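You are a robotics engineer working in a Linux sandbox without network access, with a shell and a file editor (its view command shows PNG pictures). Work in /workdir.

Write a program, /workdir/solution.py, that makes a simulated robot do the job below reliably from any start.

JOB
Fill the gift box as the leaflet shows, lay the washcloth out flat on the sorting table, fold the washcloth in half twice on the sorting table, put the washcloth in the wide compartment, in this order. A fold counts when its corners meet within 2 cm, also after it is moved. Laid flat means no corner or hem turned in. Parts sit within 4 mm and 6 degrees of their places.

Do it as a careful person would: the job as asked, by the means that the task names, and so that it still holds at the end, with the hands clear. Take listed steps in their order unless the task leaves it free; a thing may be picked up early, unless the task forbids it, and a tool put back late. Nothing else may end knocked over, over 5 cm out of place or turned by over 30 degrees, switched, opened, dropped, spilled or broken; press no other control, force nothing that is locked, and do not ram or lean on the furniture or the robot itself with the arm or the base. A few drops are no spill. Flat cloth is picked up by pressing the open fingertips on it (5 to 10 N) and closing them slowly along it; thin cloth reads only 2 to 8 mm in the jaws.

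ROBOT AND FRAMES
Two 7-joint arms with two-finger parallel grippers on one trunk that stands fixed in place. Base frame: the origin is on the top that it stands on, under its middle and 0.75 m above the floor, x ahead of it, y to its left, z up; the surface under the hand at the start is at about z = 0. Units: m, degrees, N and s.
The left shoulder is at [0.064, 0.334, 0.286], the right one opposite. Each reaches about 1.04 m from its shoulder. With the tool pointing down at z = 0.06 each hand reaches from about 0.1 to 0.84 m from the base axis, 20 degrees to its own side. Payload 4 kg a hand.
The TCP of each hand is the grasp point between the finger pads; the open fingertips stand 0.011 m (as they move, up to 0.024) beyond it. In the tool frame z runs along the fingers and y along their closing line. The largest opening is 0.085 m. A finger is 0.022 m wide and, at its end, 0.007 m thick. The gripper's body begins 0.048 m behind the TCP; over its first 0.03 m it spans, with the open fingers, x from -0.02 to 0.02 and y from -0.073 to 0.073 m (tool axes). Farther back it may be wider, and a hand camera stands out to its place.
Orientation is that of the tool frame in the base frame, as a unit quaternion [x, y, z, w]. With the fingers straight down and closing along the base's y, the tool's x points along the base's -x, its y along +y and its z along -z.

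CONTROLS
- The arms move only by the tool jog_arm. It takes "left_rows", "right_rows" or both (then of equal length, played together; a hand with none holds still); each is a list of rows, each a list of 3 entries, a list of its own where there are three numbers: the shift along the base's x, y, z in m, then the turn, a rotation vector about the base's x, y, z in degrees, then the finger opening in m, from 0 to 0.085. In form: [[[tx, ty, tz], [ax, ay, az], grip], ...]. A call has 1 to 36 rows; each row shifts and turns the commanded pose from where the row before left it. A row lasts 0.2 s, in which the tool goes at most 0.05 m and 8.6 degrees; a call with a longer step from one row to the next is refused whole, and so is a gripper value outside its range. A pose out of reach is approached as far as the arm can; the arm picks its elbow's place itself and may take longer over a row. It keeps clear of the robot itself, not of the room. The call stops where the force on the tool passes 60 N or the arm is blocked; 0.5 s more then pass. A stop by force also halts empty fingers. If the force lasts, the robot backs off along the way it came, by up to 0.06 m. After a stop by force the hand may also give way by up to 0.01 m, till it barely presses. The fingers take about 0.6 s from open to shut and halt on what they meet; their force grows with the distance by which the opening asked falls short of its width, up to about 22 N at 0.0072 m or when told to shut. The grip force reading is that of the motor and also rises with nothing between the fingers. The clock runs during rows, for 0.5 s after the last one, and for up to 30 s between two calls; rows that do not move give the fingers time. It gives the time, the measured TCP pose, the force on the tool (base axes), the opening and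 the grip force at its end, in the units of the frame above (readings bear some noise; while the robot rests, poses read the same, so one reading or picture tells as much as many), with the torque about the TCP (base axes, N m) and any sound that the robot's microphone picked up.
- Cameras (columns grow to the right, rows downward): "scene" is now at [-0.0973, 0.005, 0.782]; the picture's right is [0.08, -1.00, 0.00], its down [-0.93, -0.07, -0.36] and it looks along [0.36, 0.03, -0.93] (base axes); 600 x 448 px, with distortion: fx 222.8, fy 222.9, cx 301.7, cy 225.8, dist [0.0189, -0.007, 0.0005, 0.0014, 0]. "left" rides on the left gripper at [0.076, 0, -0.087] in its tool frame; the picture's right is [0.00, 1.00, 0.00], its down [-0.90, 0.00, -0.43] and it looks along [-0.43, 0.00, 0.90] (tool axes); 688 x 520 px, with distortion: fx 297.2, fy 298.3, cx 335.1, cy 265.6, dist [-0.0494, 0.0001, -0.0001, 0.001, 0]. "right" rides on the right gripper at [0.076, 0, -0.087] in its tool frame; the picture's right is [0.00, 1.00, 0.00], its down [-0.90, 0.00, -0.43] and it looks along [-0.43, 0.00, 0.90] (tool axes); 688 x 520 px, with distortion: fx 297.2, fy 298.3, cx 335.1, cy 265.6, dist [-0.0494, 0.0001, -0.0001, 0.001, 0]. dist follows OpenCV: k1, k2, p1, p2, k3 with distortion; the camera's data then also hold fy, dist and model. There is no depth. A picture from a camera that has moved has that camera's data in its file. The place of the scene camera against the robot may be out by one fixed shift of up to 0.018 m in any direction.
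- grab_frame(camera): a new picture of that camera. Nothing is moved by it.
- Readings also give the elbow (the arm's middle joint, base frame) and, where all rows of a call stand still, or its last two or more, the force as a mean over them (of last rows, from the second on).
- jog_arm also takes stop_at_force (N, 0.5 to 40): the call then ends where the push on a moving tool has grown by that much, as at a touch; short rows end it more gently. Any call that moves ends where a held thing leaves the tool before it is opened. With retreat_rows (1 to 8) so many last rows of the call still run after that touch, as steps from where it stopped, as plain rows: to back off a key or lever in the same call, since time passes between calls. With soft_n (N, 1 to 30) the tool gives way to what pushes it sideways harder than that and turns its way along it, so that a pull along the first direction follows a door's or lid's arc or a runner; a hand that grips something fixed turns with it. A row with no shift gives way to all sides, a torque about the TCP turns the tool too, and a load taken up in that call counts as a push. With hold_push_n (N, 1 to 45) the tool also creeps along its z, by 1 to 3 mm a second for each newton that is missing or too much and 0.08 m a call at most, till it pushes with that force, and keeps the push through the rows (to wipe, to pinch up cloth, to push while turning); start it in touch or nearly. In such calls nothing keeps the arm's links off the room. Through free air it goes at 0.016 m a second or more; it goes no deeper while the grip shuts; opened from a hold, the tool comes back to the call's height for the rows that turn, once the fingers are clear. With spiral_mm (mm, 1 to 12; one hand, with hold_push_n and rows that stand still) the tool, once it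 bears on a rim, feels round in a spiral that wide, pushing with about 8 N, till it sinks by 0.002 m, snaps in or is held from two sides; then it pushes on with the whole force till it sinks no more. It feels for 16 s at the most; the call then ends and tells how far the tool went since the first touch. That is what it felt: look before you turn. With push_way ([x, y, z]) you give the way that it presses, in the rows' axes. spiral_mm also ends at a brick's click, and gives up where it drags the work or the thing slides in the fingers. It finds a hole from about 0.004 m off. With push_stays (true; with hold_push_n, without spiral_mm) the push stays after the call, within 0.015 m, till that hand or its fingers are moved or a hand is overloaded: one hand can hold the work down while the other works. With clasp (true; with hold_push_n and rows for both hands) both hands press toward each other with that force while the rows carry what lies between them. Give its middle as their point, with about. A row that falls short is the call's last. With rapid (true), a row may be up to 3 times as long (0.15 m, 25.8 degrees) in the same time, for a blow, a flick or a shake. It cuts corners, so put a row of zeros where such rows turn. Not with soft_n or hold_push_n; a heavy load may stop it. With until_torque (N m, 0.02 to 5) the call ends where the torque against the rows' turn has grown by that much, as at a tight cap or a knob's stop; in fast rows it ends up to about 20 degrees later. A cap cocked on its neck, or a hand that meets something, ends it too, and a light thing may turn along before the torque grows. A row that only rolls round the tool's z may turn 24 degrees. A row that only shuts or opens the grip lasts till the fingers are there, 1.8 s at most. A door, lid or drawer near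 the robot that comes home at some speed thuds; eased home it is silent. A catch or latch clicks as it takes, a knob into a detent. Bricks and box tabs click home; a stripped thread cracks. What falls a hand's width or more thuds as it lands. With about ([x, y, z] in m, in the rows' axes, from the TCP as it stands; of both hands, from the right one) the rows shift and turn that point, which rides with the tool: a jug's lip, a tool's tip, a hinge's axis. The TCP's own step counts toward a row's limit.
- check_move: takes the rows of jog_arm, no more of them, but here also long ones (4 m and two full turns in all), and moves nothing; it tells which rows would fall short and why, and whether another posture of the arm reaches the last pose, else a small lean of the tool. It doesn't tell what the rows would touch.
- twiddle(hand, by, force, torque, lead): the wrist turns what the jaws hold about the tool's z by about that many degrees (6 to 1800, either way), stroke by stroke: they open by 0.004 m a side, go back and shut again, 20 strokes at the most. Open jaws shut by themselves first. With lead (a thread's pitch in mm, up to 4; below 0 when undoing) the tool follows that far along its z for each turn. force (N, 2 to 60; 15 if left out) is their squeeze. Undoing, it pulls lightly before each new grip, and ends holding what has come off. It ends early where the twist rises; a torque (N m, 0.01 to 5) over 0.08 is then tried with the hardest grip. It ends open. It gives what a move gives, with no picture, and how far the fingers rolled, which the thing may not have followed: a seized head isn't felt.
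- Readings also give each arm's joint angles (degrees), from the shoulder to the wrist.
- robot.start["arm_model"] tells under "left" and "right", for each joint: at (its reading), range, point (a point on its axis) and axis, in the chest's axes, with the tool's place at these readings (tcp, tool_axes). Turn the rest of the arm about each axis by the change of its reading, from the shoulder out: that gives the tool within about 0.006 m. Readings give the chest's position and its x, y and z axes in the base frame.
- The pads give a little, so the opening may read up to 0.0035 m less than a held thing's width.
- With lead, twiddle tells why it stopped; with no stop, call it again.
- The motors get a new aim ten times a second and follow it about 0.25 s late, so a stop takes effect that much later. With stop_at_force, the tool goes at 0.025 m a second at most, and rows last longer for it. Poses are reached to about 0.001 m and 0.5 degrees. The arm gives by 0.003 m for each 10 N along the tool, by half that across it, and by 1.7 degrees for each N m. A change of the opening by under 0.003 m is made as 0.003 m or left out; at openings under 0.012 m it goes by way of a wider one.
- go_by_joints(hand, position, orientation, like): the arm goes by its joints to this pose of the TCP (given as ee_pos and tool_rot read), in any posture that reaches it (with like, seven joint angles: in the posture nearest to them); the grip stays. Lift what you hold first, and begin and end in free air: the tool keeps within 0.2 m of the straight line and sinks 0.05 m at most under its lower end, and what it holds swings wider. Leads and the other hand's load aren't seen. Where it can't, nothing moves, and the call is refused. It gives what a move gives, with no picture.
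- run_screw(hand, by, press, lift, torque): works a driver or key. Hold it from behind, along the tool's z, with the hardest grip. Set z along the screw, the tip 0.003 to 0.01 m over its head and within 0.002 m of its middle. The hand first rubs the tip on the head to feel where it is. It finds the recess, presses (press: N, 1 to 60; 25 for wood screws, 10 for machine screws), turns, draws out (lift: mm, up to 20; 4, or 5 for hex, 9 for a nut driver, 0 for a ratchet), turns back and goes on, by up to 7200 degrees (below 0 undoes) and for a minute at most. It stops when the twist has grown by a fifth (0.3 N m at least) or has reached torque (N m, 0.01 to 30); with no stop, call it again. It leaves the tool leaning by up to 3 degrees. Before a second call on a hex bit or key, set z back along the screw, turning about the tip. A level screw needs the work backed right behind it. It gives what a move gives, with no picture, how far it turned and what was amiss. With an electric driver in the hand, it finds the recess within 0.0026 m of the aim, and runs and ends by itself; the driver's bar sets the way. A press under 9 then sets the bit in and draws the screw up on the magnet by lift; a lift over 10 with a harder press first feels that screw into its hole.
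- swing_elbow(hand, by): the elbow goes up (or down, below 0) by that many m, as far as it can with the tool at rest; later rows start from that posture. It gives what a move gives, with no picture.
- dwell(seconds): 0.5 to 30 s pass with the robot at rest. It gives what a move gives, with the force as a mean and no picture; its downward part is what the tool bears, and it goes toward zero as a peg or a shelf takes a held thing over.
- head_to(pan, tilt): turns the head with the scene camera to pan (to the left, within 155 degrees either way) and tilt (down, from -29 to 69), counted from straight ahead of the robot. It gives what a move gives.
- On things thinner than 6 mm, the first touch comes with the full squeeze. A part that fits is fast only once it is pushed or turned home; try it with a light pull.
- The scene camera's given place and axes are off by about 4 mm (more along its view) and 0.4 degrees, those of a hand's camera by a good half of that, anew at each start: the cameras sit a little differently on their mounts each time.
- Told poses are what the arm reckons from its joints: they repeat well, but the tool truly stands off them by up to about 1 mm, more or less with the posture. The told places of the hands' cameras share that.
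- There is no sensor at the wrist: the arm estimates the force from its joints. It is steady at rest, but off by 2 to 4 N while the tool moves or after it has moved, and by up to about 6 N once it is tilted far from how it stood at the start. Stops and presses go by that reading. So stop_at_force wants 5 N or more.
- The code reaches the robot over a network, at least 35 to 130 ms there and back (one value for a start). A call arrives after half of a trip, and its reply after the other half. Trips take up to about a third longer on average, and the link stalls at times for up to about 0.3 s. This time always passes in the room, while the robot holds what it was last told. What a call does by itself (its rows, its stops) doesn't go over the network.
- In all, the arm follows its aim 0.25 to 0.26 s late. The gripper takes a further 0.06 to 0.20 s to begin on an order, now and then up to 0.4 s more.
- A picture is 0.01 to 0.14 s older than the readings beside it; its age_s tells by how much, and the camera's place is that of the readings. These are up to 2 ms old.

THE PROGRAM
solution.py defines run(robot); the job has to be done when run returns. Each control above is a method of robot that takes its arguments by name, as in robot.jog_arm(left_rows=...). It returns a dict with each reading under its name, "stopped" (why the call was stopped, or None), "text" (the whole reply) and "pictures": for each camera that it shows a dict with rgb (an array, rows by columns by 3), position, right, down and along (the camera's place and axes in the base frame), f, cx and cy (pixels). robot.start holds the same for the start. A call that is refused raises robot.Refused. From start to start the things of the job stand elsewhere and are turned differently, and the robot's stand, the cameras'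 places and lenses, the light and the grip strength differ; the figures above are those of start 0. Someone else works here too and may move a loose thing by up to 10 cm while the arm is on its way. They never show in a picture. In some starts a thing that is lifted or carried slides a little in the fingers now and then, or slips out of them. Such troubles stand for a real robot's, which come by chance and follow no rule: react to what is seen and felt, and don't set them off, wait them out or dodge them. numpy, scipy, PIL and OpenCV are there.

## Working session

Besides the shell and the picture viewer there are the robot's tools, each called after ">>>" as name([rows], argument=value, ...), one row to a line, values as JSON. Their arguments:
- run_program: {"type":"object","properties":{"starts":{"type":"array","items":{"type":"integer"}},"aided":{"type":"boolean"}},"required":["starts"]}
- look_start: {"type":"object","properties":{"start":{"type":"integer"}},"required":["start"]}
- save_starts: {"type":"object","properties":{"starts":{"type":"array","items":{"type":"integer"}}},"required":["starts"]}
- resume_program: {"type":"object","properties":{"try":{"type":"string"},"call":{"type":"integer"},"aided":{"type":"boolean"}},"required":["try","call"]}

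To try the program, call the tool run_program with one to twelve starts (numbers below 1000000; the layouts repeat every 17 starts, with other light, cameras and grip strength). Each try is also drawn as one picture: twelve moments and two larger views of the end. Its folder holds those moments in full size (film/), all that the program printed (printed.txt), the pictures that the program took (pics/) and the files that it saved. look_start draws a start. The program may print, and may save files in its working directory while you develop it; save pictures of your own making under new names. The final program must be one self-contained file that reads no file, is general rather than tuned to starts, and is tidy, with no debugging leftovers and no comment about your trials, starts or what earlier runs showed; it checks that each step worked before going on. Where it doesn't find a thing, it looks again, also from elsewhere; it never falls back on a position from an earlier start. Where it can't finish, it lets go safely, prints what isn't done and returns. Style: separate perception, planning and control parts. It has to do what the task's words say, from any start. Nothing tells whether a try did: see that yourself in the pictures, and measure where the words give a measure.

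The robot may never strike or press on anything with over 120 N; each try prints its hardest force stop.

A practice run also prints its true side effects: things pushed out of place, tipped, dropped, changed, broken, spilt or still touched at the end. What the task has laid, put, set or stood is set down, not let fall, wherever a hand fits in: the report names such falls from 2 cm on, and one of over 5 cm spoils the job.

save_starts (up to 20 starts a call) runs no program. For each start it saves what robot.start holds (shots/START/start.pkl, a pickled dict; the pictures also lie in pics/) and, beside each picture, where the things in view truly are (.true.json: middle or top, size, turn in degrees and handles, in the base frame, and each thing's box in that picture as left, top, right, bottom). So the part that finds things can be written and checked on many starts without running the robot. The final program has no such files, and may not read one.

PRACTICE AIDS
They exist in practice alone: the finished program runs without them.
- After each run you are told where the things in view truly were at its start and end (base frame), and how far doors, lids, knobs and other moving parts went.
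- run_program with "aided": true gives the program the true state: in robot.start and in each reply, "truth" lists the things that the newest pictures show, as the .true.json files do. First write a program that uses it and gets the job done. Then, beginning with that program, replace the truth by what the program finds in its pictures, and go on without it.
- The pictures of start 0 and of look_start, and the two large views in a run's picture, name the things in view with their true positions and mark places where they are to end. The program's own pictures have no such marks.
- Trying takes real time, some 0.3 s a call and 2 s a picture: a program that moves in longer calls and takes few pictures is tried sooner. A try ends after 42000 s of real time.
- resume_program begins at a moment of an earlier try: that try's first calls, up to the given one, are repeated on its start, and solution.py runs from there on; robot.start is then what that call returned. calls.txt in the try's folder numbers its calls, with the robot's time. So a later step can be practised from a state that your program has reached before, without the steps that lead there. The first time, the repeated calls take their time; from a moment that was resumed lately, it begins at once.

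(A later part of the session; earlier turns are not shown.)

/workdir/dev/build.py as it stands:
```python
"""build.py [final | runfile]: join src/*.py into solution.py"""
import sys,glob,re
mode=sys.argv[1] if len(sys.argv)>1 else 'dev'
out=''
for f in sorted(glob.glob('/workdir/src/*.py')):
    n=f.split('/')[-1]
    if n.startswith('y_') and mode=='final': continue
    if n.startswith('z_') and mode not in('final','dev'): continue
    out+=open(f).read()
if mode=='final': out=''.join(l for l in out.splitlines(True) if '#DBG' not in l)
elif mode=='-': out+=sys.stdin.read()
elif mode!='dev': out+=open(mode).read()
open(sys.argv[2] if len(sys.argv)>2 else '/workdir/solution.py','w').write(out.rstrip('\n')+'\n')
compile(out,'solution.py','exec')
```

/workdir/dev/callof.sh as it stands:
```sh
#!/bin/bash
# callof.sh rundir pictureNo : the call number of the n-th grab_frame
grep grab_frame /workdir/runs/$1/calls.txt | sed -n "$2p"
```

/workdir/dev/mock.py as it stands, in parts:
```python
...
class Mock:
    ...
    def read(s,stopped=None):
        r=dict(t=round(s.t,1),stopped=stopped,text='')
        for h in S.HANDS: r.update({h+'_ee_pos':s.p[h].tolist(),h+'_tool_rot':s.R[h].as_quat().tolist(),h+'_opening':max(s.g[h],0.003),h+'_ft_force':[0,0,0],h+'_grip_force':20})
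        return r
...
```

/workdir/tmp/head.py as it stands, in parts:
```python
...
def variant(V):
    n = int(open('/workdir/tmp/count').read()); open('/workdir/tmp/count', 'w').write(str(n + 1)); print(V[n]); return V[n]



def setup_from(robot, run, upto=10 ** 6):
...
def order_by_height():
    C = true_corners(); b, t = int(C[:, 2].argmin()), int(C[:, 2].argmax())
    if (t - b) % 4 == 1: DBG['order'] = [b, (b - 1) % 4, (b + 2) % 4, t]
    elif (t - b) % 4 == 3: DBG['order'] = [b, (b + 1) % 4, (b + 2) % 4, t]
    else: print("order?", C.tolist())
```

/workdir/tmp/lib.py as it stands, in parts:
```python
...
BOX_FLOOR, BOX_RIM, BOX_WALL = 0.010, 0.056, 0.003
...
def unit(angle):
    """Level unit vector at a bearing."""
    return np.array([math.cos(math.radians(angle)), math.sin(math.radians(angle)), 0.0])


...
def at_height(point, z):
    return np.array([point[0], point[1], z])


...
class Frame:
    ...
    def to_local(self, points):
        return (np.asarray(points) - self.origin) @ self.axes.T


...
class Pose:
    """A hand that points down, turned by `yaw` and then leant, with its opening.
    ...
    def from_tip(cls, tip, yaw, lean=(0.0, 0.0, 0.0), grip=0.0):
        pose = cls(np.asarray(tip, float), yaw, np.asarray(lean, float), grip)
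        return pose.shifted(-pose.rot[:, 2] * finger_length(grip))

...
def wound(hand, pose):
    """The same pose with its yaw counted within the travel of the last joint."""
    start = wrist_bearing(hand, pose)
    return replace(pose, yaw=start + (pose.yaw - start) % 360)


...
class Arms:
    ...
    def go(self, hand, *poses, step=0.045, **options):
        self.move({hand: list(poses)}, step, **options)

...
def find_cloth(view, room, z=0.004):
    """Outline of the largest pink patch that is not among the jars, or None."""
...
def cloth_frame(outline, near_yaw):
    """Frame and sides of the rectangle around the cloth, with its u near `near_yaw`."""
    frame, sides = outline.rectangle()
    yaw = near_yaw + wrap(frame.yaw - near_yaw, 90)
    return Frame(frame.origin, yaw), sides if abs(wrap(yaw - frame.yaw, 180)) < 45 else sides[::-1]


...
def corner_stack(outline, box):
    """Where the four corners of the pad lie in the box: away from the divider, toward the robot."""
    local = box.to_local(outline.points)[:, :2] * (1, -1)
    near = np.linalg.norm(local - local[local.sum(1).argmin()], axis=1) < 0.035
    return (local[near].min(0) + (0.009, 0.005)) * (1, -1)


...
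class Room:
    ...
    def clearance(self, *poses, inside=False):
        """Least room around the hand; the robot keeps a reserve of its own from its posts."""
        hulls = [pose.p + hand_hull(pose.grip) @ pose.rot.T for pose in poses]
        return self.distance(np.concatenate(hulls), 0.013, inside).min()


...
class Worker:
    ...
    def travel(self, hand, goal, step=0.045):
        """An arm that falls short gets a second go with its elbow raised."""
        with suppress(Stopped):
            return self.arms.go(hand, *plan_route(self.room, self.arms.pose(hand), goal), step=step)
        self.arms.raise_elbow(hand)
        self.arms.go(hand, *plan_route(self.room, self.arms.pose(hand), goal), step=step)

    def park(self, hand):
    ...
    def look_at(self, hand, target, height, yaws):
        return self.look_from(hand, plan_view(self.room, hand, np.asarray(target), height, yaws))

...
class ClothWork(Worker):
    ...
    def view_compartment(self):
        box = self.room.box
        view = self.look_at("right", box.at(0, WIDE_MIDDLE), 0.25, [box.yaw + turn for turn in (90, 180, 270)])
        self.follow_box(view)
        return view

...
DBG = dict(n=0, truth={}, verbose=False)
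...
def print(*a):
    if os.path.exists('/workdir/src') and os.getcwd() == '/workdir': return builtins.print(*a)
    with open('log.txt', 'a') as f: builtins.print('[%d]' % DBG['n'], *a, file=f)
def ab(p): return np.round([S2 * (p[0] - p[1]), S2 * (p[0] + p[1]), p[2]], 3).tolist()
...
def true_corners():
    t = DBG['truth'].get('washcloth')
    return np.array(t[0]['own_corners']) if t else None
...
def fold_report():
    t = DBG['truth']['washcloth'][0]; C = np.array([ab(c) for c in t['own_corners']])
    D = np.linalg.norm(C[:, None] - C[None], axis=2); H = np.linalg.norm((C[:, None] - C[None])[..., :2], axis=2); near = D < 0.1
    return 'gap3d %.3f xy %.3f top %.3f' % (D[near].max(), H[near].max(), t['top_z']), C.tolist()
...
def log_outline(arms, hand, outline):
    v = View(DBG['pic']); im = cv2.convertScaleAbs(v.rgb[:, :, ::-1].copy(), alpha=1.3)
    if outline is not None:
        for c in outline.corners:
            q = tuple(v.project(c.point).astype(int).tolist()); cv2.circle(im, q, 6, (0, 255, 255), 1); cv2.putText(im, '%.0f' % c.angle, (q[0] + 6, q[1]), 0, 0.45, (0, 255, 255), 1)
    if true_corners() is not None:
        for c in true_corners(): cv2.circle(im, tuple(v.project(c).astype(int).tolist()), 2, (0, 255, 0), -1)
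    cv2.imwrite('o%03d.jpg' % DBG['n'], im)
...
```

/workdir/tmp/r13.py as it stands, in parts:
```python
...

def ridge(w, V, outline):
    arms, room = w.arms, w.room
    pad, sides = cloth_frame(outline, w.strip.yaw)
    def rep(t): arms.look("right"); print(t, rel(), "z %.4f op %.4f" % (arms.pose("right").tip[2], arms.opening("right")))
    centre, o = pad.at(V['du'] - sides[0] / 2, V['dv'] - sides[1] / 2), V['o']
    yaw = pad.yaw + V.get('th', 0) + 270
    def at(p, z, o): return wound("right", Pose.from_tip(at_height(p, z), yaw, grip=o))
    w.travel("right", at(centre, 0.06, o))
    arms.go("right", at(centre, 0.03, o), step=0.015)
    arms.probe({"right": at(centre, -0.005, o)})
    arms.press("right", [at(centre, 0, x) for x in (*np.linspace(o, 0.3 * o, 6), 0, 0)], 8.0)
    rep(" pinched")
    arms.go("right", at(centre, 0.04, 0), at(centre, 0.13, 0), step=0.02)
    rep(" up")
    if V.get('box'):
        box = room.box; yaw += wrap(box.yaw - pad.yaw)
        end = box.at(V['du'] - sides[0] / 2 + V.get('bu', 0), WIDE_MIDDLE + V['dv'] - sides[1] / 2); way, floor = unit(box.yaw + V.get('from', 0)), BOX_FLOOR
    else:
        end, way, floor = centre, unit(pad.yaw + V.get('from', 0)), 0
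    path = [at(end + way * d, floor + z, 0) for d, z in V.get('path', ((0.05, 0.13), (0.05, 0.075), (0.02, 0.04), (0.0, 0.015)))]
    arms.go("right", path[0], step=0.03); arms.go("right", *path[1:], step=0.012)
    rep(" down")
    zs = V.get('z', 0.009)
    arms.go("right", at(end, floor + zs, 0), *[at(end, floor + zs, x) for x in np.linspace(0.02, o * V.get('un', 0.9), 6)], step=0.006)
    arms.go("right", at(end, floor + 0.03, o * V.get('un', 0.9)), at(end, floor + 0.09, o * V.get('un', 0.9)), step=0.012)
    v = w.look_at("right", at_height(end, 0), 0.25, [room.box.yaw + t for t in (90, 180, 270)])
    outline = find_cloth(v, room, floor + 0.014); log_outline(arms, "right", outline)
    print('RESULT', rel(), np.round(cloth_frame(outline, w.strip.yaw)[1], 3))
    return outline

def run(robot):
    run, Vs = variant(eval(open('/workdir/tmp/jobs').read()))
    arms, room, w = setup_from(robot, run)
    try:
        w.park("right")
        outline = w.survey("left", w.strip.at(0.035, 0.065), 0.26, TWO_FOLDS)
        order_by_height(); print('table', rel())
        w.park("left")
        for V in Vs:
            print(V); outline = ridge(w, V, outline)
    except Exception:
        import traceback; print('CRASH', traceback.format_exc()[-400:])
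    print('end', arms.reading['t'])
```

>>> resume_program(try="096_start151", call=289, aided=true)

```text
start 151: the program ran to its end; ended at 490 s after 6 calls; force stops 0; side effects: none; picture: runs/097_start151/film.png
truly, at the start (base frame, m): long strip middle [0.566, -0.481, 0.028], turned -45.0 degrees; short strip middle [0.495, -0.551, 0.028], turned -45.0 degrees; short strip middle [0.531, -0.516, 0.028], turned -45.0 degrees; pink jar middle [0.453, -0.597, 0.04], turned -7.0 degrees; yellow jar middle [0.468, -0.726, 0.04], turned 151.0 degrees; green jar middle [0.4, -0.544, 0.04], turned -32.0 degrees; purple jar middle [0.347, -0.598, 0.04], turned -107.0 degrees; orange jar middle [0.507, -0.65, 0.04], turned 18.0 degrees; blue jar middle [0.4, -0.651, 0.04], turned -82.0 degrees; washcloth middle [0.074, -0.16, 0.022], its own corners [[0.108, -0.195, 0.003], [0.073, -0.082, 0.006], [0.002, -0.173, 0.032], [0.076, -0.266, 0.003]], 29% lying open; sorting table top [0.362, -0.189, 0.0], turned -45.0 degrees; wide compartment top [0.365, -0.381, 0.01], turned -45.0 degrees; gift leaflet middle [0.462, -0.073, 0.133], turned -45.0 degrees; gift box middle [0.328, -0.419, 0.031], turned -45.0 degrees; gift board middle [0.407, -0.498, 0.01], turned -45.0 degrees
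truly, at the end (base frame, m): short strip middle [0.245, -0.46, 0.03], turned -135.0 degrees; short strip middle [0.286, -0.502, 0.03], turned -135.0 degrees; pink jar middle [0.245, -0.421, 0.043], turned -7.0 degrees; yellow jar middle [0.282, -0.461, 0.043], turned 149.0 degrees; green jar middle [0.324, -0.502, 0.043], turned -33.0 degrees; blue jar middle [0.287, -0.543, 0.043], turned -79.0 degrees; washcloth middle [0.206, -0.181, 0.013], its own corners [[0.121, -0.183, 0.009], [0.12, -0.185, 0.004], [0.124, -0.194, 0.027], [0.113, -0.187, 0.008]], 28% lying open; sorting table top [0.362, -0.189, 0.0], turned -45.0 degrees; wide compartment top [0.365, -0.382, 0.01], turned -45.0 degrees; gift leaflet middle [0.462, -0.073, 0.133], turned -45.0 degrees; gift box middle [0.327, -0.419, 0.031], turned -45.0 degrees; gift board middle [0.407, -0.498, 0.01], turned -45.0 degrees
```

>>> resume_program(try="096_start151", call=289, aided=true)

```text
start 151: the program ran to its end; ended at 496 s after 6 calls; force stops 0; side effects: none; picture: runs/098_start151/film.png
truly, at the start (base frame, m): long strip middle [0.566, -0.481, 0.028], turned -45.0 degrees; short strip middle [0.495, -0.551, 0.028], turned -45.0 degrees; short strip middle [0.531, -0.516, 0.028], turned -45.0 degrees; pink jar middle [0.453, -0.597, 0.04], turned -7.0 degrees; yellow jar middle [0.468, -0.726, 0.04], turned 151.0 degrees; green jar middle [0.4, -0.544, 0.04], turned -32.0 degrees; purple jar middle [0.347, -0.598, 0.04], turned -107.0 degrees; orange jar middle [0.507, -0.65, 0.04], turned 18.0 degrees; blue jar middle [0.4, -0.651, 0.04], turned -82.0 degrees; washcloth middle [0.074, -0.16, 0.022], its own corners [[0.108, -0.195, 0.003], [0.073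, -0.082, 0.006], [0.002, -0.173, 0.032], [0.076, -0.266, 0.003]], 29% lying open; sorting table top [0.362, -0.189, 0.0], turned -45.0 degrees; wide compartment top [0.365, -0.381, 0.01], turned -45.0 degrees; gift leaflet middle [0.462, -0.073, 0.133], turned -45.0 degrees; gift box middle [0.328, -0.419, 0.031], turned -45.0 degrees; gift board middle [0.407, -0.498, 0.01], turned -45.0 degrees
truly, at the end (base frame, m): short strip middle [0.245, -0.46, 0.03], turned -135.0 degrees; pink jar middle [0.245, -0.421, 0.043], turned -7.0 degrees; yellow jar middle [0.282, -0.461, 0.043], turned 149.0 degrees; orange jar middle [0.247, -0.5, 0.043], turned 17.0 degrees; blue jar middle [0.287, -0.543, 0.043], turned -79.0 degrees; washcloth middle [0.206, -0.181, 0.013], its own corners [[0.121, -0.183, 0.009], [0.12, -0.185, 0.004], [0.124, -0.194, 0.027], [0.113, -0.187, 0.008]], 28% lying open; sorting table top [0.362, -0.189, 0.0], turned -45.0 degrees; wide compartment top [0.365, -0.382, 0.01], turned -45.0 degrees; gift leaflet middle [0.462, -0.073, 0.133], turned -45.0 degrees; gift box middle [0.327, -0.419, 0.031], turned -45.0 degrees; gift board middle [0.407, -0.498, 0.01], turned -45.0 degrees
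truly, parts that move: left drawer of the table slides from 0 (shut) to 310 (open) mm: 0 at the start, 0 to 0 on the way, 0 at the end
```

>>> resume_program(try="096_start151", call=289, aided=true)

```text
start 151: the program ran to its end; ended at 492 s after 6 calls; force stops 0; side effects: none; picture: runs/099_start151/film.png
truly, at the start (base frame, m): long strip middle [0.566, -0.481, 0.028], turned -45.0 degrees; short strip middle [0.495, -0.551, 0.028], turned -45.0 degrees; short strip middle [0.531, -0.516, 0.028], turned -45.0 degrees; pink jar middle [0.453, -0.597, 0.04], turned -7.0 degrees; yellow jar middle [0.468, -0.726, 0.04], turned 151.0 degrees; green jar middle [0.4, -0.544, 0.04], turned -32.0 degrees; purple jar middle [0.347, -0.598, 0.04], turned -107.0 degrees; orange jar middle [0.507, -0.65, 0.04], turned 18.0 degrees; blue jar middle [0.4, -0.651, 0.04], turned -82.0 degrees; washcloth middle [0.074, -0.16, 0.022], its own corners [[0.108, -0.195, 0.003], [0.073, -0.082, 0.006], [0.002, -0.173, 0.032], [0.076, -0.266, 0.003]], 29% lying open; sorting table top [0.362, -0.189, 0.0], turned -45.0 degrees; wide compartment top [0.365, -0.381, 0.01], turned -45.0 degrees; gift leaflet middle [0.462, -0.073, 0.133], turned -45.0 degrees; gift box middle [0.328, -0.419, 0.031], turned -45.0 degrees; gift board middle [0.407, -0.498, 0.01], turned -45.0 degrees
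truly, at the end (base frame, m): washcloth middle [0.206, -0.181, 0.013], its own corners [[0.121, -0.183, 0.009], [0.12, -0.185, 0.004], [0.124, -0.194, 0.027], [0.113, -0.187, 0.008]], 28% lying open; sorting table top [0.362, -0.189, 0.0], turned -45.0 degrees; wide compartment top [0.365, -0.382, 0.01], turned -45.0 degrees; gift leaflet middle [0.462, -0.073, 0.133], turned -45.0 degrees; gift box middle [0.327, -0.419, 0.031], turned -45.0 degrees; gift board middle [0.407, -0.498, 0.01], turned -45.0 degrees
truly, parts that move: left drawer of the table slides from 0 (shut) to 310 (open) mm: 0 at the start, 0 to 0 on the way, 0 at the end
```

```bash
cd /workdir; for d in runs/09[7-9]*; do echo == $d; cut -c1-200 $d/log.txt | grep -v -E "strip \[|096_start" ; done
```

```text
== runs/097_start151
[1] table xy 0.013 top 0.038 [[0,0,4],[-1,2,9],[-4,-6,8],[9,-3,27]]
[1] {'du': 0.05, 'dv': 0.05, 'o': 0.065}
[1]    jog right t 487.6 [0.256, 0.002, 0.11] goal [0.257, 0.001, 0.076] yaw 230/230 F [ 0.8  0.5 -0.3] op 0.0652 the right arm fell short
[1]      ['right hand out of reach, approached as far as the arm can: row 18 (row 18: joint 4 at its end (1 is at the shoulder); short by 0.033 m and 0.0 degrees)']
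[1]    elbow right 0.235 -> 0.147 [-68.7, -34.3, -87.1, 145.0, -48.4, 48.9, 69.1] [-72.9, -21.7, -102.0, 145.1, -37.8, 36.5, 52.2] [0.256, 0.002, 0.109]
[1]    jog right t 490.2 [0.256, 0.001, 0.108] goal [0.257, 0.001, 0.076] yaw 230/230 F [1.  0.2 0.4] op 0.0652 the right arm fell short
[1]      ['right hand out of reach, approached as far as the arm can: row 1 (row 1: joint 4 at its end (1 is at the shoulder); short by 0.018 m and 0.0 degrees)']
[1] CRASH an_route(self.room, self.arms.pose(hand), goal), step=step)
    ~~~~~~~~~~~~^^^^^^^^^^^^^^^^^^^^^^^^^^^^^^^^^^^^^^^^^^^^^^^^^^^^^^^^^^^^^^^^^^^^^
  File "solution.py", line 328, in go
    self.move({hand: list(poses)}, step, **options)
    ~~~~~~~~~^^^^^^^^^^^^^^^^^^^^^^^^^^^^^^^^^^^^^^
  File "solution.py", line 312, in move
    raise Stopped(trouble)
<run_path>.Stopped: the right arm fell short

[1] end 490.2
== runs/098_start151
[1] table xy 0.013 top 0.038 [[0,0,4],[-1,2,9],[-4,-6,8],[9,-3,27]]
[1] {'du': 0.05, 'dv': 0.05, 'o': 0.065, 'th': 90, 'from': 90}
[1]    jog right t 493.3 [0.258, 0.002, 0.108] goal [0.257, 0.001, 0.076] yaw 320/320 F [-0.6  1.1 -0.6] op 0.0652 the right arm fell short
[1]      ['right hand out of reach, approached as far as the arm can: row 33 (row 33: joint 4 at its end (1 is at the shoulder); short by 0.032 m and 0.0 degrees)']
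[1]    elbow right 0.232 -> 0.147 [-69.5, -34.2, -87.7, 144.9, -48.3, 48.6, 158.9] [-73.7, -22.0, -102.5, 145.0, -37.8, 36.5, 142.2] [0.258, 0.002, 0.109]
[1]    jog right t 495.9 [0.258, 0.002, 0.108] goal [0.257, 0.001, 0.076] yaw 320/320 F [ 0.7  0.3 -0.1] op 0.0652 the right arm fell short
[1]      ['right hand out of reach, approached as far as the arm can: row 1 (row 1: joint 4 at its end (1 is at the shoulder); short by 0.018 m and 0.0 degrees)']
[1] CRASH an_route(self.room, self.arms.pose(hand), goal), step=step)
    ~~~~~~~~~~~~^^^^^^^^^^^^^^^^^^^^^^^^^^^^^^^^^^^^^^^^^^^^^^^^^^^^^^^^^^^^^^^^^^^^^
  File "solution.py", line 328, in go
    self.move({hand: list(poses)}, step, **options)
    ~~~~~~~~~^^^^^^^^^^^^^^^^^^^^^^^^^^^^^^^^^^^^^^
  File "solution.py", line 312, in move
    raise Stopped(trouble)
<run_path>.Stopped: the right arm fell short

[1] end 495.9
== runs/099_start151
[1] table xy 0.013 top 0.038 [[0,0,4],[-1,2,9],[-4,-6,8],[9,-3,27]]
[1] {'du': 0.05, 'dv': 0.05, 'o': 0.065, 'th': 45, 'from': 45}
[1]    jog right t 489.7 [0.256, 0.002, 0.107] goal [0.257, 0.001, 0.076] yaw 275/275 F [ 1.   1.3 -0.5] op 0.0652 the right arm fell short
[1]      ['right hand out of reach, approached as far as the arm can: row 27 (row 27: joint 4 at its end (1 is at the shoulder); short by 0.031 m and 0.0 degrees)']
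[1]    elbow right 0.243 -> 0.162 [-68.9, -35.9, -86.6, 145.0, -49.4, 49.9, 115.2] [-72.1, -24.2, -99.9, 145.1, -40.6, 38.1, 100.4] [0.256, 0.002, 0.107]
[1]    jog right t 492.3 [0.256, 0.003, 0.105] goal [0.257, 0.001, 0.076] yaw 275/275 F [ 1.   1.  -0.7] op 0.0652 the right arm fell short
[1]      ['right hand out of reach, approached as far as the arm can: row 1 (row 1: joint 4 at its end (1 is at the shoulder); short by 0.015 m and 0.0 degrees)']
[1] CRASH an_route(self.room, self.arms.pose(hand), goal), step=step)
    ~~~~~~~~~~~~^^^^^^^^^^^^^^^^^^^^^^^^^^^^^^^^^^^^^^^^^^^^^^^^^^^^^^^^^^^^^^^^^^^^^
  File "solution.py", line 328, in go
    self.move({hand: list(poses)}, step, **options)
    ~~~~~~~~~^^^^^^^^^^^^^^^^^^^^^^^^^^^^^^^^^^^^^^
  File "solution.py", line 312, in move
    raise Stopped(trouble)
<run_path>.Stopped: the right arm fell short

[1] end 492.3
```

```bash
cd /workdir; python3 - <<'EOF'
s=open('tmp/r13.py').read()
s=s.replace('''    def at(p, z, o): return wound("right", Pose.from_tip(at_height(p, z), yaw, grip=o))
''','''    hand = V.get('hand', 'right')
    if hand == 'left': yaw -= 180
    lean = unit(pad.yaw + V.get('lw', -90)) * V.get('lean', 0)
    def at(p, z, o): return wound(hand, Pose.from_tip(at_height(p, z), yaw, lean, grip=o))
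''')
a=s.index('def ridge'); b=s.index('def run')
body=s[a:b].replace('"right"','hand').replace("V.get('hand', 'right')","V.get('hand', 'left')").replace('w.look_at(hand,','w.look_at(hand,')
open('tmp/r13.py','w').write(s[:a]+body+s[b:].replace('        w.park("left")\n',''))
EOF
sed -n 7,20p tmp/r13.py; echo 0 > tmp/count; cat tmp/head.py tmp/r13.py | python3 dev/build.py -
```

```text
def ridge(w, V, outline):
    arms, room = w.arms, w.room
    pad, sides = cloth_frame(outline, w.strip.yaw)
    def rep(t): arms.look(hand); print(t, rel(), "z %.4f op %.4f" % (arms.pose(hand).tip[2], arms.opening(hand)))
    centre, o = pad.at(V['du'] - sides[0] / 2, V['dv'] - sides[1] / 2), V['o']
    yaw = pad.yaw + V.get('th', 0) + 270
    hand = V.get('hand', 'left')
    if hand == 'left': yaw -= 180
    lean = unit(pad.yaw + V.get('lw', -90)) * V.get('lean', 0)
    def at(p, z, o): return wound(hand, Pose.from_tip(at_height(p, z), yaw, lean, grip=o))
    w.travel(hand, at(centre, 0.06, o))
    arms.go(hand, at(centre, 0.03, o), step=0.015)
    arms.probe({hand: at(centre, -0.005, o)})
```

>>> resume_program(try="096_start151", call=289, aided=true)

```text
start 151: the program ran to its end; ended at 521 s after 30 calls; force stops 0; side effects: none; picture: runs/100_start151/film.png
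truly, at the start (base frame, m): long strip middle [0.566, -0.481, 0.028], turned -45.0 degrees; short strip middle [0.495, -0.551, 0.028], turned -45.0 degrees; short strip middle [0.531, -0.516, 0.028], turned -45.0 degrees; pink jar middle [0.453, -0.597, 0.04], turned -7.0 degrees; yellow jar middle [0.468, -0.726, 0.04], turned 151.0 degrees; green jar middle [0.4, -0.544, 0.04], turned -32.0 degrees; purple jar middle [0.347, -0.598, 0.04], turned -107.0 degrees; orange jar middle [0.507, -0.65, 0.04], turned 18.0 degrees; blue jar middle [0.4, -0.651, 0.04], turned -82.0 degrees; washcloth middle [0.074, -0.16, 0.022], its own corners [[0.108, -0.195, 0.003], [0.073, -0.082, 0.006], [0.002, -0.173, 0.032], [0.076, -0.266, 0.003]], 29% lying open; sorting table top [0.362, -0.189, 0.0], turned -45.0 degrees; wide compartment top [0.365, -0.381, 0.01], turned -45.0 degrees; gift leaflet middle [0.462, -0.073, 0.133], turned -45.0 degrees; gift box middle [0.328, -0.419, 0.031], turned -45.0 degrees; gift board middle [0.407, -0.498, 0.01], turned -45.0 degrees
truly, at the end (base frame, m): long strip middle [0.265, -0.481, 0.03], turned -45.0 degrees; short strip middle [0.245, -0.46, 0.03], turned -135.0 degrees; short strip middle [0.286, -0.502, 0.03], turned -135.0 degrees; pink jar middle [0.245, -0.421, 0.043], turned -7.0 degrees; yellow jar middle [0.282, -0.461, 0.043], turned 149.0 degrees; green jar middle [0.324, -0.502, 0.043], turned -33.0 degrees; purple jar middle [0.205, -0.459, 0.043], turned -109.0 degrees; orange jar middle [0.247, -0.5, 0.043], turned 17.0 degrees; blue jar middle [0.287, -0.543, 0.043], turned -79.0 degrees; washcloth middle [0.206, -0.185, 0.019], its own corners [[0.16, -0.219, 0.003], [0.169, -0.214, 0.008], [0.124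, -0.201, 0.038], [0.13, -0.206, 0.003]], 23% lying open; sorting table top [0.362, -0.189, 0.0], turned -45.0 degrees; wide compartment top [0.365, -0.382, 0.01], turned -45.0 degrees; gift leaflet middle [0.462, -0.073, 0.133], turned -45.0 degrees; gift box middle [0.327, -0.419, 0.031], turned -45.0 degrees; left drawer of the table middle [0.027, -0.1, -0.095], slid to 0.0 (shut 0.0, open 0.31); gift board middle [0.407, -0.498, 0.01], turned -45.0 degrees
truly, parts that move: left drawer of the table slides from 0 (shut) to 310 (open) mm: 0 at the start, 0 to 0 on the way, 0 at the end
```

```bash
cd /workdir; for d in runs/100*; do echo == $d; cut -c1-200 $d/log.txt | grep -v -E "strip \[|096_start" ; done
```

```text
== runs/100_start151
[1] table xy 0.013 top 0.038 [[0,0,4],[-1,2,9],[-4,-6,8],[9,-3,27]]
[1] {'du': 0.05, 'dv': 0.05, 'o': 0.065}
[2]  pinched xy 0.022 top 0.043 [[0,0,3],[-1,3,8],[-4,-6,11],[-10,15,23]] z 0.0113 op 0.0164
[3]  up xy 0.023 top 0.155 [[0,0,97],[-8,-1,106],[-8,-8,115],[-21,9,133]] z 0.1249 op 0.0156
[4]  down xy 0.017 top 0.050 [[0,0,3],[-2,-1,8],[-4,-8,11],[-13,7,27]] z 0.0184 op 0.0156
[5] RESULT xy 0.027 top 0.041 [[0,0,3],[-17,-5,3],[-23,-14,3],[-20,-9,25]] [0.131 0.143]
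[5] {'du': 0.05, 'dv': 0.05, 'o': 0.065}
[6]  pinched xy 0.026 top 0.045 [[0,0,2],[-15,-5,3],[-23,-12,3],[-25,-3,14]] z 0.0105 op 0.0208
[7]  up xy 0.031 top 0.157 [[0,0,109],[-9,-9,105],[-15,-18,107],[-30,-7,126]] z 0.1239 op 0.0196
[8]  down xy 0.036 top 0.050 [[0,0,5],[-6,-9,3],[-18,-17,3],[-35,-7,19]] z 0.0166 op 0.0196
[9] RESULT xy 0.047 top 0.047 [[0,0,8],[-3,-10,3],[-33,-22,3],[-41,-22,38]] [0.13  0.143]
[9] end 521.0
```

```bash
cd /workdir; cat > tmp/r14.py <<'EOF'

def rel(turn=0):
    C = np.array([ab(c) for c in true_corners()])[DBG['order']]; C[:, :2] -= C[0, :2]
    return fold_report()[0] + ' ' + str((C * 1000).round().astype(int).tolist()).replace(' ', '')

def run(robot):
    run, Vs = variant(eval(open('/workdir/tmp/jobs').read()))
    arms, room, w = setup_from(robot, run)
    def look():
        outline = find_cloth(w.view_compartment(), room, 0.024); log_outline(arms, "right", outline)
        if 'order' not in DBG: order_by_height()
        print('  =', rel(), np.round(room.box.to_local(true_corners())[DBG['order'][0]], 3).tolist()[:2], np.round(corner_stack(outline, room.box), 3), np.round(cloth_frame(outline, room.box.yaw)[1], 3))
        return outline
    try:
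        stack = corner_stack(look(), room.box)
        for V in Vs:
            print(V); box = room.box
            def at(p, z): return wound("right", Pose.from_tip(box.at(p[0] + V.get('iu', 0.055), p[1] - V.get('iv', 0.05), BOX_FLOOR + z), box.yaw + V.get('yaw', 180), grip=V.get('grip', 0.03)))
            home = np.array([-0.086 - V['u'], 0.1395 + V['v']]) if 'u' in V else stack + V.get('by', 0)
            z = V.get('z', 0.013)
            print('  room %.3f' % room.clearance(at(home, z), inside=True))
            w.travel("right", at(stack, 0.06))
            arms.go("right", at(stack, z), step=0.012)
            arms.go("right", at(home, z), at(home, z), step=0.006)
            arms.go("right", at(home, 0.03), at(home, 0.09), step=0.012)
            stack = home
            look()
    except Exception:
        import traceback; print('CRASH', traceback.format_exc()[-400:])
EOF
echo 0 > tmp/count; cat > tmp/jobs <<'EOF'
[("096_start%d" % s, [dict(u=0.0,v=0.001,iu=0.045,iv=0.05), dict(u=0.003,v=0.006,iu=0.045,iv=0.05), dict(by=0,iu=0.022,iv=0.02,grip=0.0,z=0.01)]) for s in (151,141,139,143)]
EOF
cat tmp/head.py tmp/r14.py | python3 dev/build.py -; dev/callof.sh 096_start151 80;  dev/callof.sh 096_start141 79; dev/callof.sh 096_start139 102; dev/callof.sh 096_start143 85; dev/callof.sh 096_start150 108
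```

```text
303 514.6 s grab_frame
316 593.8 s grab_frame
444 844.0 s grab_frame
343 593.7 s grab_frame
450 798.2 s grab_frame
```

>>> resume_program(try="096_start151", call=303, aided=true)

```text
start 151: the program ran to its end; ended at 549 s after 20 calls; force stops 0; side effects: none; picture: runs/101_start151/film.png
truly, at the start (base frame, m): long strip middle [0.566, -0.481, 0.028], turned -45.0 degrees; short strip middle [0.495, -0.551, 0.028], turned -45.0 degrees; short strip middle [0.531, -0.516, 0.028], turned -45.0 degrees; pink jar middle [0.453, -0.597, 0.04], turned -7.0 degrees; yellow jar middle [0.468, -0.726, 0.04], turned 151.0 degrees; green jar middle [0.4, -0.544, 0.04], turned -32.0 degrees; purple jar middle [0.347, -0.598, 0.04], turned -107.0 degrees; orange jar middle [0.507, -0.65, 0.04], turned 18.0 degrees; blue jar middle [0.4, -0.651, 0.04], turned -82.0 degrees; washcloth middle [0.074, -0.16, 0.022], its own corners [[0.108, -0.195, 0.003], [0.073, -0.082, 0.006], [0.002, -0.173, 0.032], [0.076, -0.266, 0.003]], 29% lying open; sorting table top [0.362, -0.189, 0.0], turned -45.0 degrees; wide compartment top [0.365, -0.381, 0.01], turned -45.0 degrees; gift leaflet middle [0.462, -0.073, 0.133], turned -45.0 degrees; gift box middle [0.328, -0.419, 0.031], turned -45.0 degrees; gift board middle [0.407, -0.498, 0.01], turned -45.0 degrees
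truly, at the end (base frame, m): long strip middle [0.266, -0.481, 0.03], turned -45.0 degrees; short strip middle [0.246, -0.46, 0.03], turned -135.0 degrees; short strip middle [0.286, -0.501, 0.03], turned -136.0 degrees; pink jar middle [0.246, -0.421, 0.043], turned -7.0 degrees; yellow jar middle [0.283, -0.461, 0.043], turned 149.0 degrees; green jar middle [0.325, -0.502, 0.043], turned -33.0 degrees; purple jar middle [0.206, -0.458, 0.043], turned -109.0 degrees; orange jar middle [0.247, -0.499, 0.043], turned 17.0 degrees; blue jar middle [0.288, -0.543, 0.043], turned -79.0 degrees; washcloth middle [0.363, -0.351, 0.023], its own corners [[0.377, -0.273, 0.017], [0.376, -0.273, 0.012], [0.355, -0.275, 0.023], [0.367, -0.267, 0.013]], 25% lying open; sorting table top [0.362, -0.189, 0.0], turned -45.0 degrees; wide compartment top [0.366, -0.382, 0.01], turned -45.0 degrees; gift box middle [0.328, -0.419, 0.031], turned -45.0 degrees; gift board middle [0.407, -0.498, 0.01], turned -45.0 degrees; gift leaflet middle [0.462, -0.073, 0.133], turned -45.0 degrees
truly, parts that move: left drawer of the table slides from 0 (shut) to 310 (open) mm: 0 at the start, 0 to 0 on the way, 0 at the end; right drawer of the table slides from 0 (shut) to 310 (open) mm: 0 at the start, 0 to 0 on the way, 0 at the end
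```

>>> resume_program(try="096_start141", call=316, aided=true)

```text
start 141: the program ran to its end; ended at 629 s after 20 calls; force stops 0; side effects: none; picture: runs/102_start141/film.png
truly, at the start (base frame, m): long strip middle [0.566, -0.481, 0.028], turned -45.0 degrees; short strip middle [0.495, -0.552, 0.028], turned -45.0 degrees; short strip middle [0.53, -0.516, 0.028], turned -45.0 degrees; pink jar middle [0.453, -0.598, 0.04], turned -7.0 degrees; yellow jar middle [0.438, -0.725, 0.04], turned 116.0 degrees; green jar middle [0.4, -0.544, 0.04], turned -32.0 degrees; purple jar middle [0.346, -0.598, 0.04], turned -107.0 degrees; orange jar middle [0.506, -0.651, 0.04], turned 18.0 degrees; blue jar middle [0.4, -0.651, 0.04], turned -82.0 degrees; washcloth middle [0.15, -0.116, 0.02], its own corners [[0.182, -0.159, 0.003], [0.171, -0.043, 0.003], [0.082, -0.111, 0.027], [0.125, -0.224, 0.003]], 32% lying open; sorting table top [0.362, -0.189, 0.0], turned -45.0 degrees; wide compartment top [0.365, -0.381, 0.01], turned -45.0 degrees; gift leaflet middle [0.398, -0.02, 0.133], turned -28.0 degrees; gift box middle [0.327, -0.419, 0.031], turned -45.0 degrees; gift board middle [0.407, -0.499, 0.01], turned -45.0 degrees
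truly, at the end (base frame, m): long strip middle [0.265, -0.483, 0.03], turned -45.0 degrees; short strip middle [0.245, -0.462, 0.03], turned -136.0 degrees; short strip middle [0.286, -0.504, 0.03], turned -135.0 degrees; pink jar middle [0.242, -0.424, 0.043], turned -8.0 degrees; yellow jar middle [0.284, -0.465, 0.043], turned 115.0 degrees; green jar middle [0.324, -0.506, 0.043], turned -34.0 degrees; purple jar middle [0.206, -0.462, 0.043], turned -108.0 degrees; orange jar middle [0.248, -0.503, 0.043], turned 17.0 degrees; washcloth middle [0.362, -0.353, 0.024], its own corners [[0.366, -0.267, 0.013], [0.358, -0.274, 0.018], [0.363, -0.268, 0.023], [0.353, -0.277, 0.027]], 23% lying open; sorting table top [0.362, -0.189, 0.0], turned -45.0 degrees; wide compartment top [0.365, -0.384, 0.01], turned -45.0 degrees; gift box middle [0.327, -0.421, 0.031], turned -45.0 degrees; gift board middle [0.406, -0.499, 0.01], turned -45.0 degrees; gift leaflet middle [0.411, -0.006, 0.133], turned -31.0 degrees
truly, parts that move: right drawer of the table slides from 0 (shut) to 310 (open) mm: 0 at the start, 0 to 0 on the way, 0 at the end; left drawer of the table slides from 0 (shut) to 310 (open) mm: 0 at the start, 0 to 0 on the way, 0 at the end
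```

```bash
cd /workdir; for d in runs/10[12]*; do echo == $d; cut -c1-200 $d/log.txt | grep -v -E "strip \[|096_start|box \(" ; done
```

```text
== runs/101_start151
[1]   = gap3d 0.033 xy 0.026 top 0.049 [[0,0,14],[1,1,19],[-14,-4,15],[-16,-19,36]] [-0.048, 0.132] [-0.062  0.13 ] [0.145 0.142]
[1] {'u': 0.0, 'v': 0.001, 'iu': 0.045, 'iv': 0.05}
[1]   room 0.009
[2]   = gap3d 0.035 xy 0.022 top 0.046 [[0,0,16],[1,0,21],[-9,-3,15],[-14,-16,44]] [-0.069, 0.136] [-0.084  0.137] [0.147 0.141]
[2] {'u': 0.003, 'v': 0.006, 'iu': 0.045, 'iv': 0.05}
[2]   room 0.008
[3]   = gap3d 0.035 xy 0.021 top 0.046 [[0,0,15],[1,0,20],[-9,-3,15],[-13,-16,43]] [-0.07, 0.137] [-0.084  0.136] [0.146 0.14 ]
[3] {'by': 0, 'iu': 0.022, 'iv': 0.02, 'grip': 0.0, 'z': 0.01}
[3]   room 0.001
[4]   = gap3d 0.024 xy 0.023 top 0.046 [[0,0,12],[1,1,17],[-11,-2,13],[-14,-16,23]] [-0.07, 0.136] [-0.08   0.134] [0.144 0.14 ]
== runs/102_start141
[1]   = gap3d 0.030 xy 0.022 top 0.055 [[0,0,13],[2,-13,23],[-1,-6,31],[-2,-22,33]] [-0.053, 0.126] [-0.048  0.119] [0.141 0.139]
[1] {'u': 0.0, 'v': 0.001, 'iu': 0.045, 'iv': 0.05}
[1]   room 0.009
[2]   = gap3d 0.028 xy 0.016 top 0.051 [[0,0,13],[1,-11,26],[1,-4,34],[1,-16,36]] [-0.084, 0.137] [-0.082  0.136] [0.138 0.141]
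[2] {'u': 0.003, 'v': 0.006, 'iu': 0.045, 'iv': 0.05}
[2]   room 0.008
[3]   = gap3d 0.028 xy 0.016 top 0.051 [[0,0,13],[0,-10,25],[0,-3,33],[0,-16,36]] [-0.084, 0.137] [-0.081  0.134] [0.138 0.14 ]
[3] {'by': 0, 'iu': 0.022, 'iv': 0.02, 'grip': 0.0, 'z': 0.01}
[3]   room 0.001
[4]   = gap3d 0.021 xy 0.016 top 0.050 [[0,0,13],[-1,-11,18],[-2,-3,23],[-3,-16,27]] [-0.083, 0.136] [-0.08   0.134] [0.141 0.136]
```

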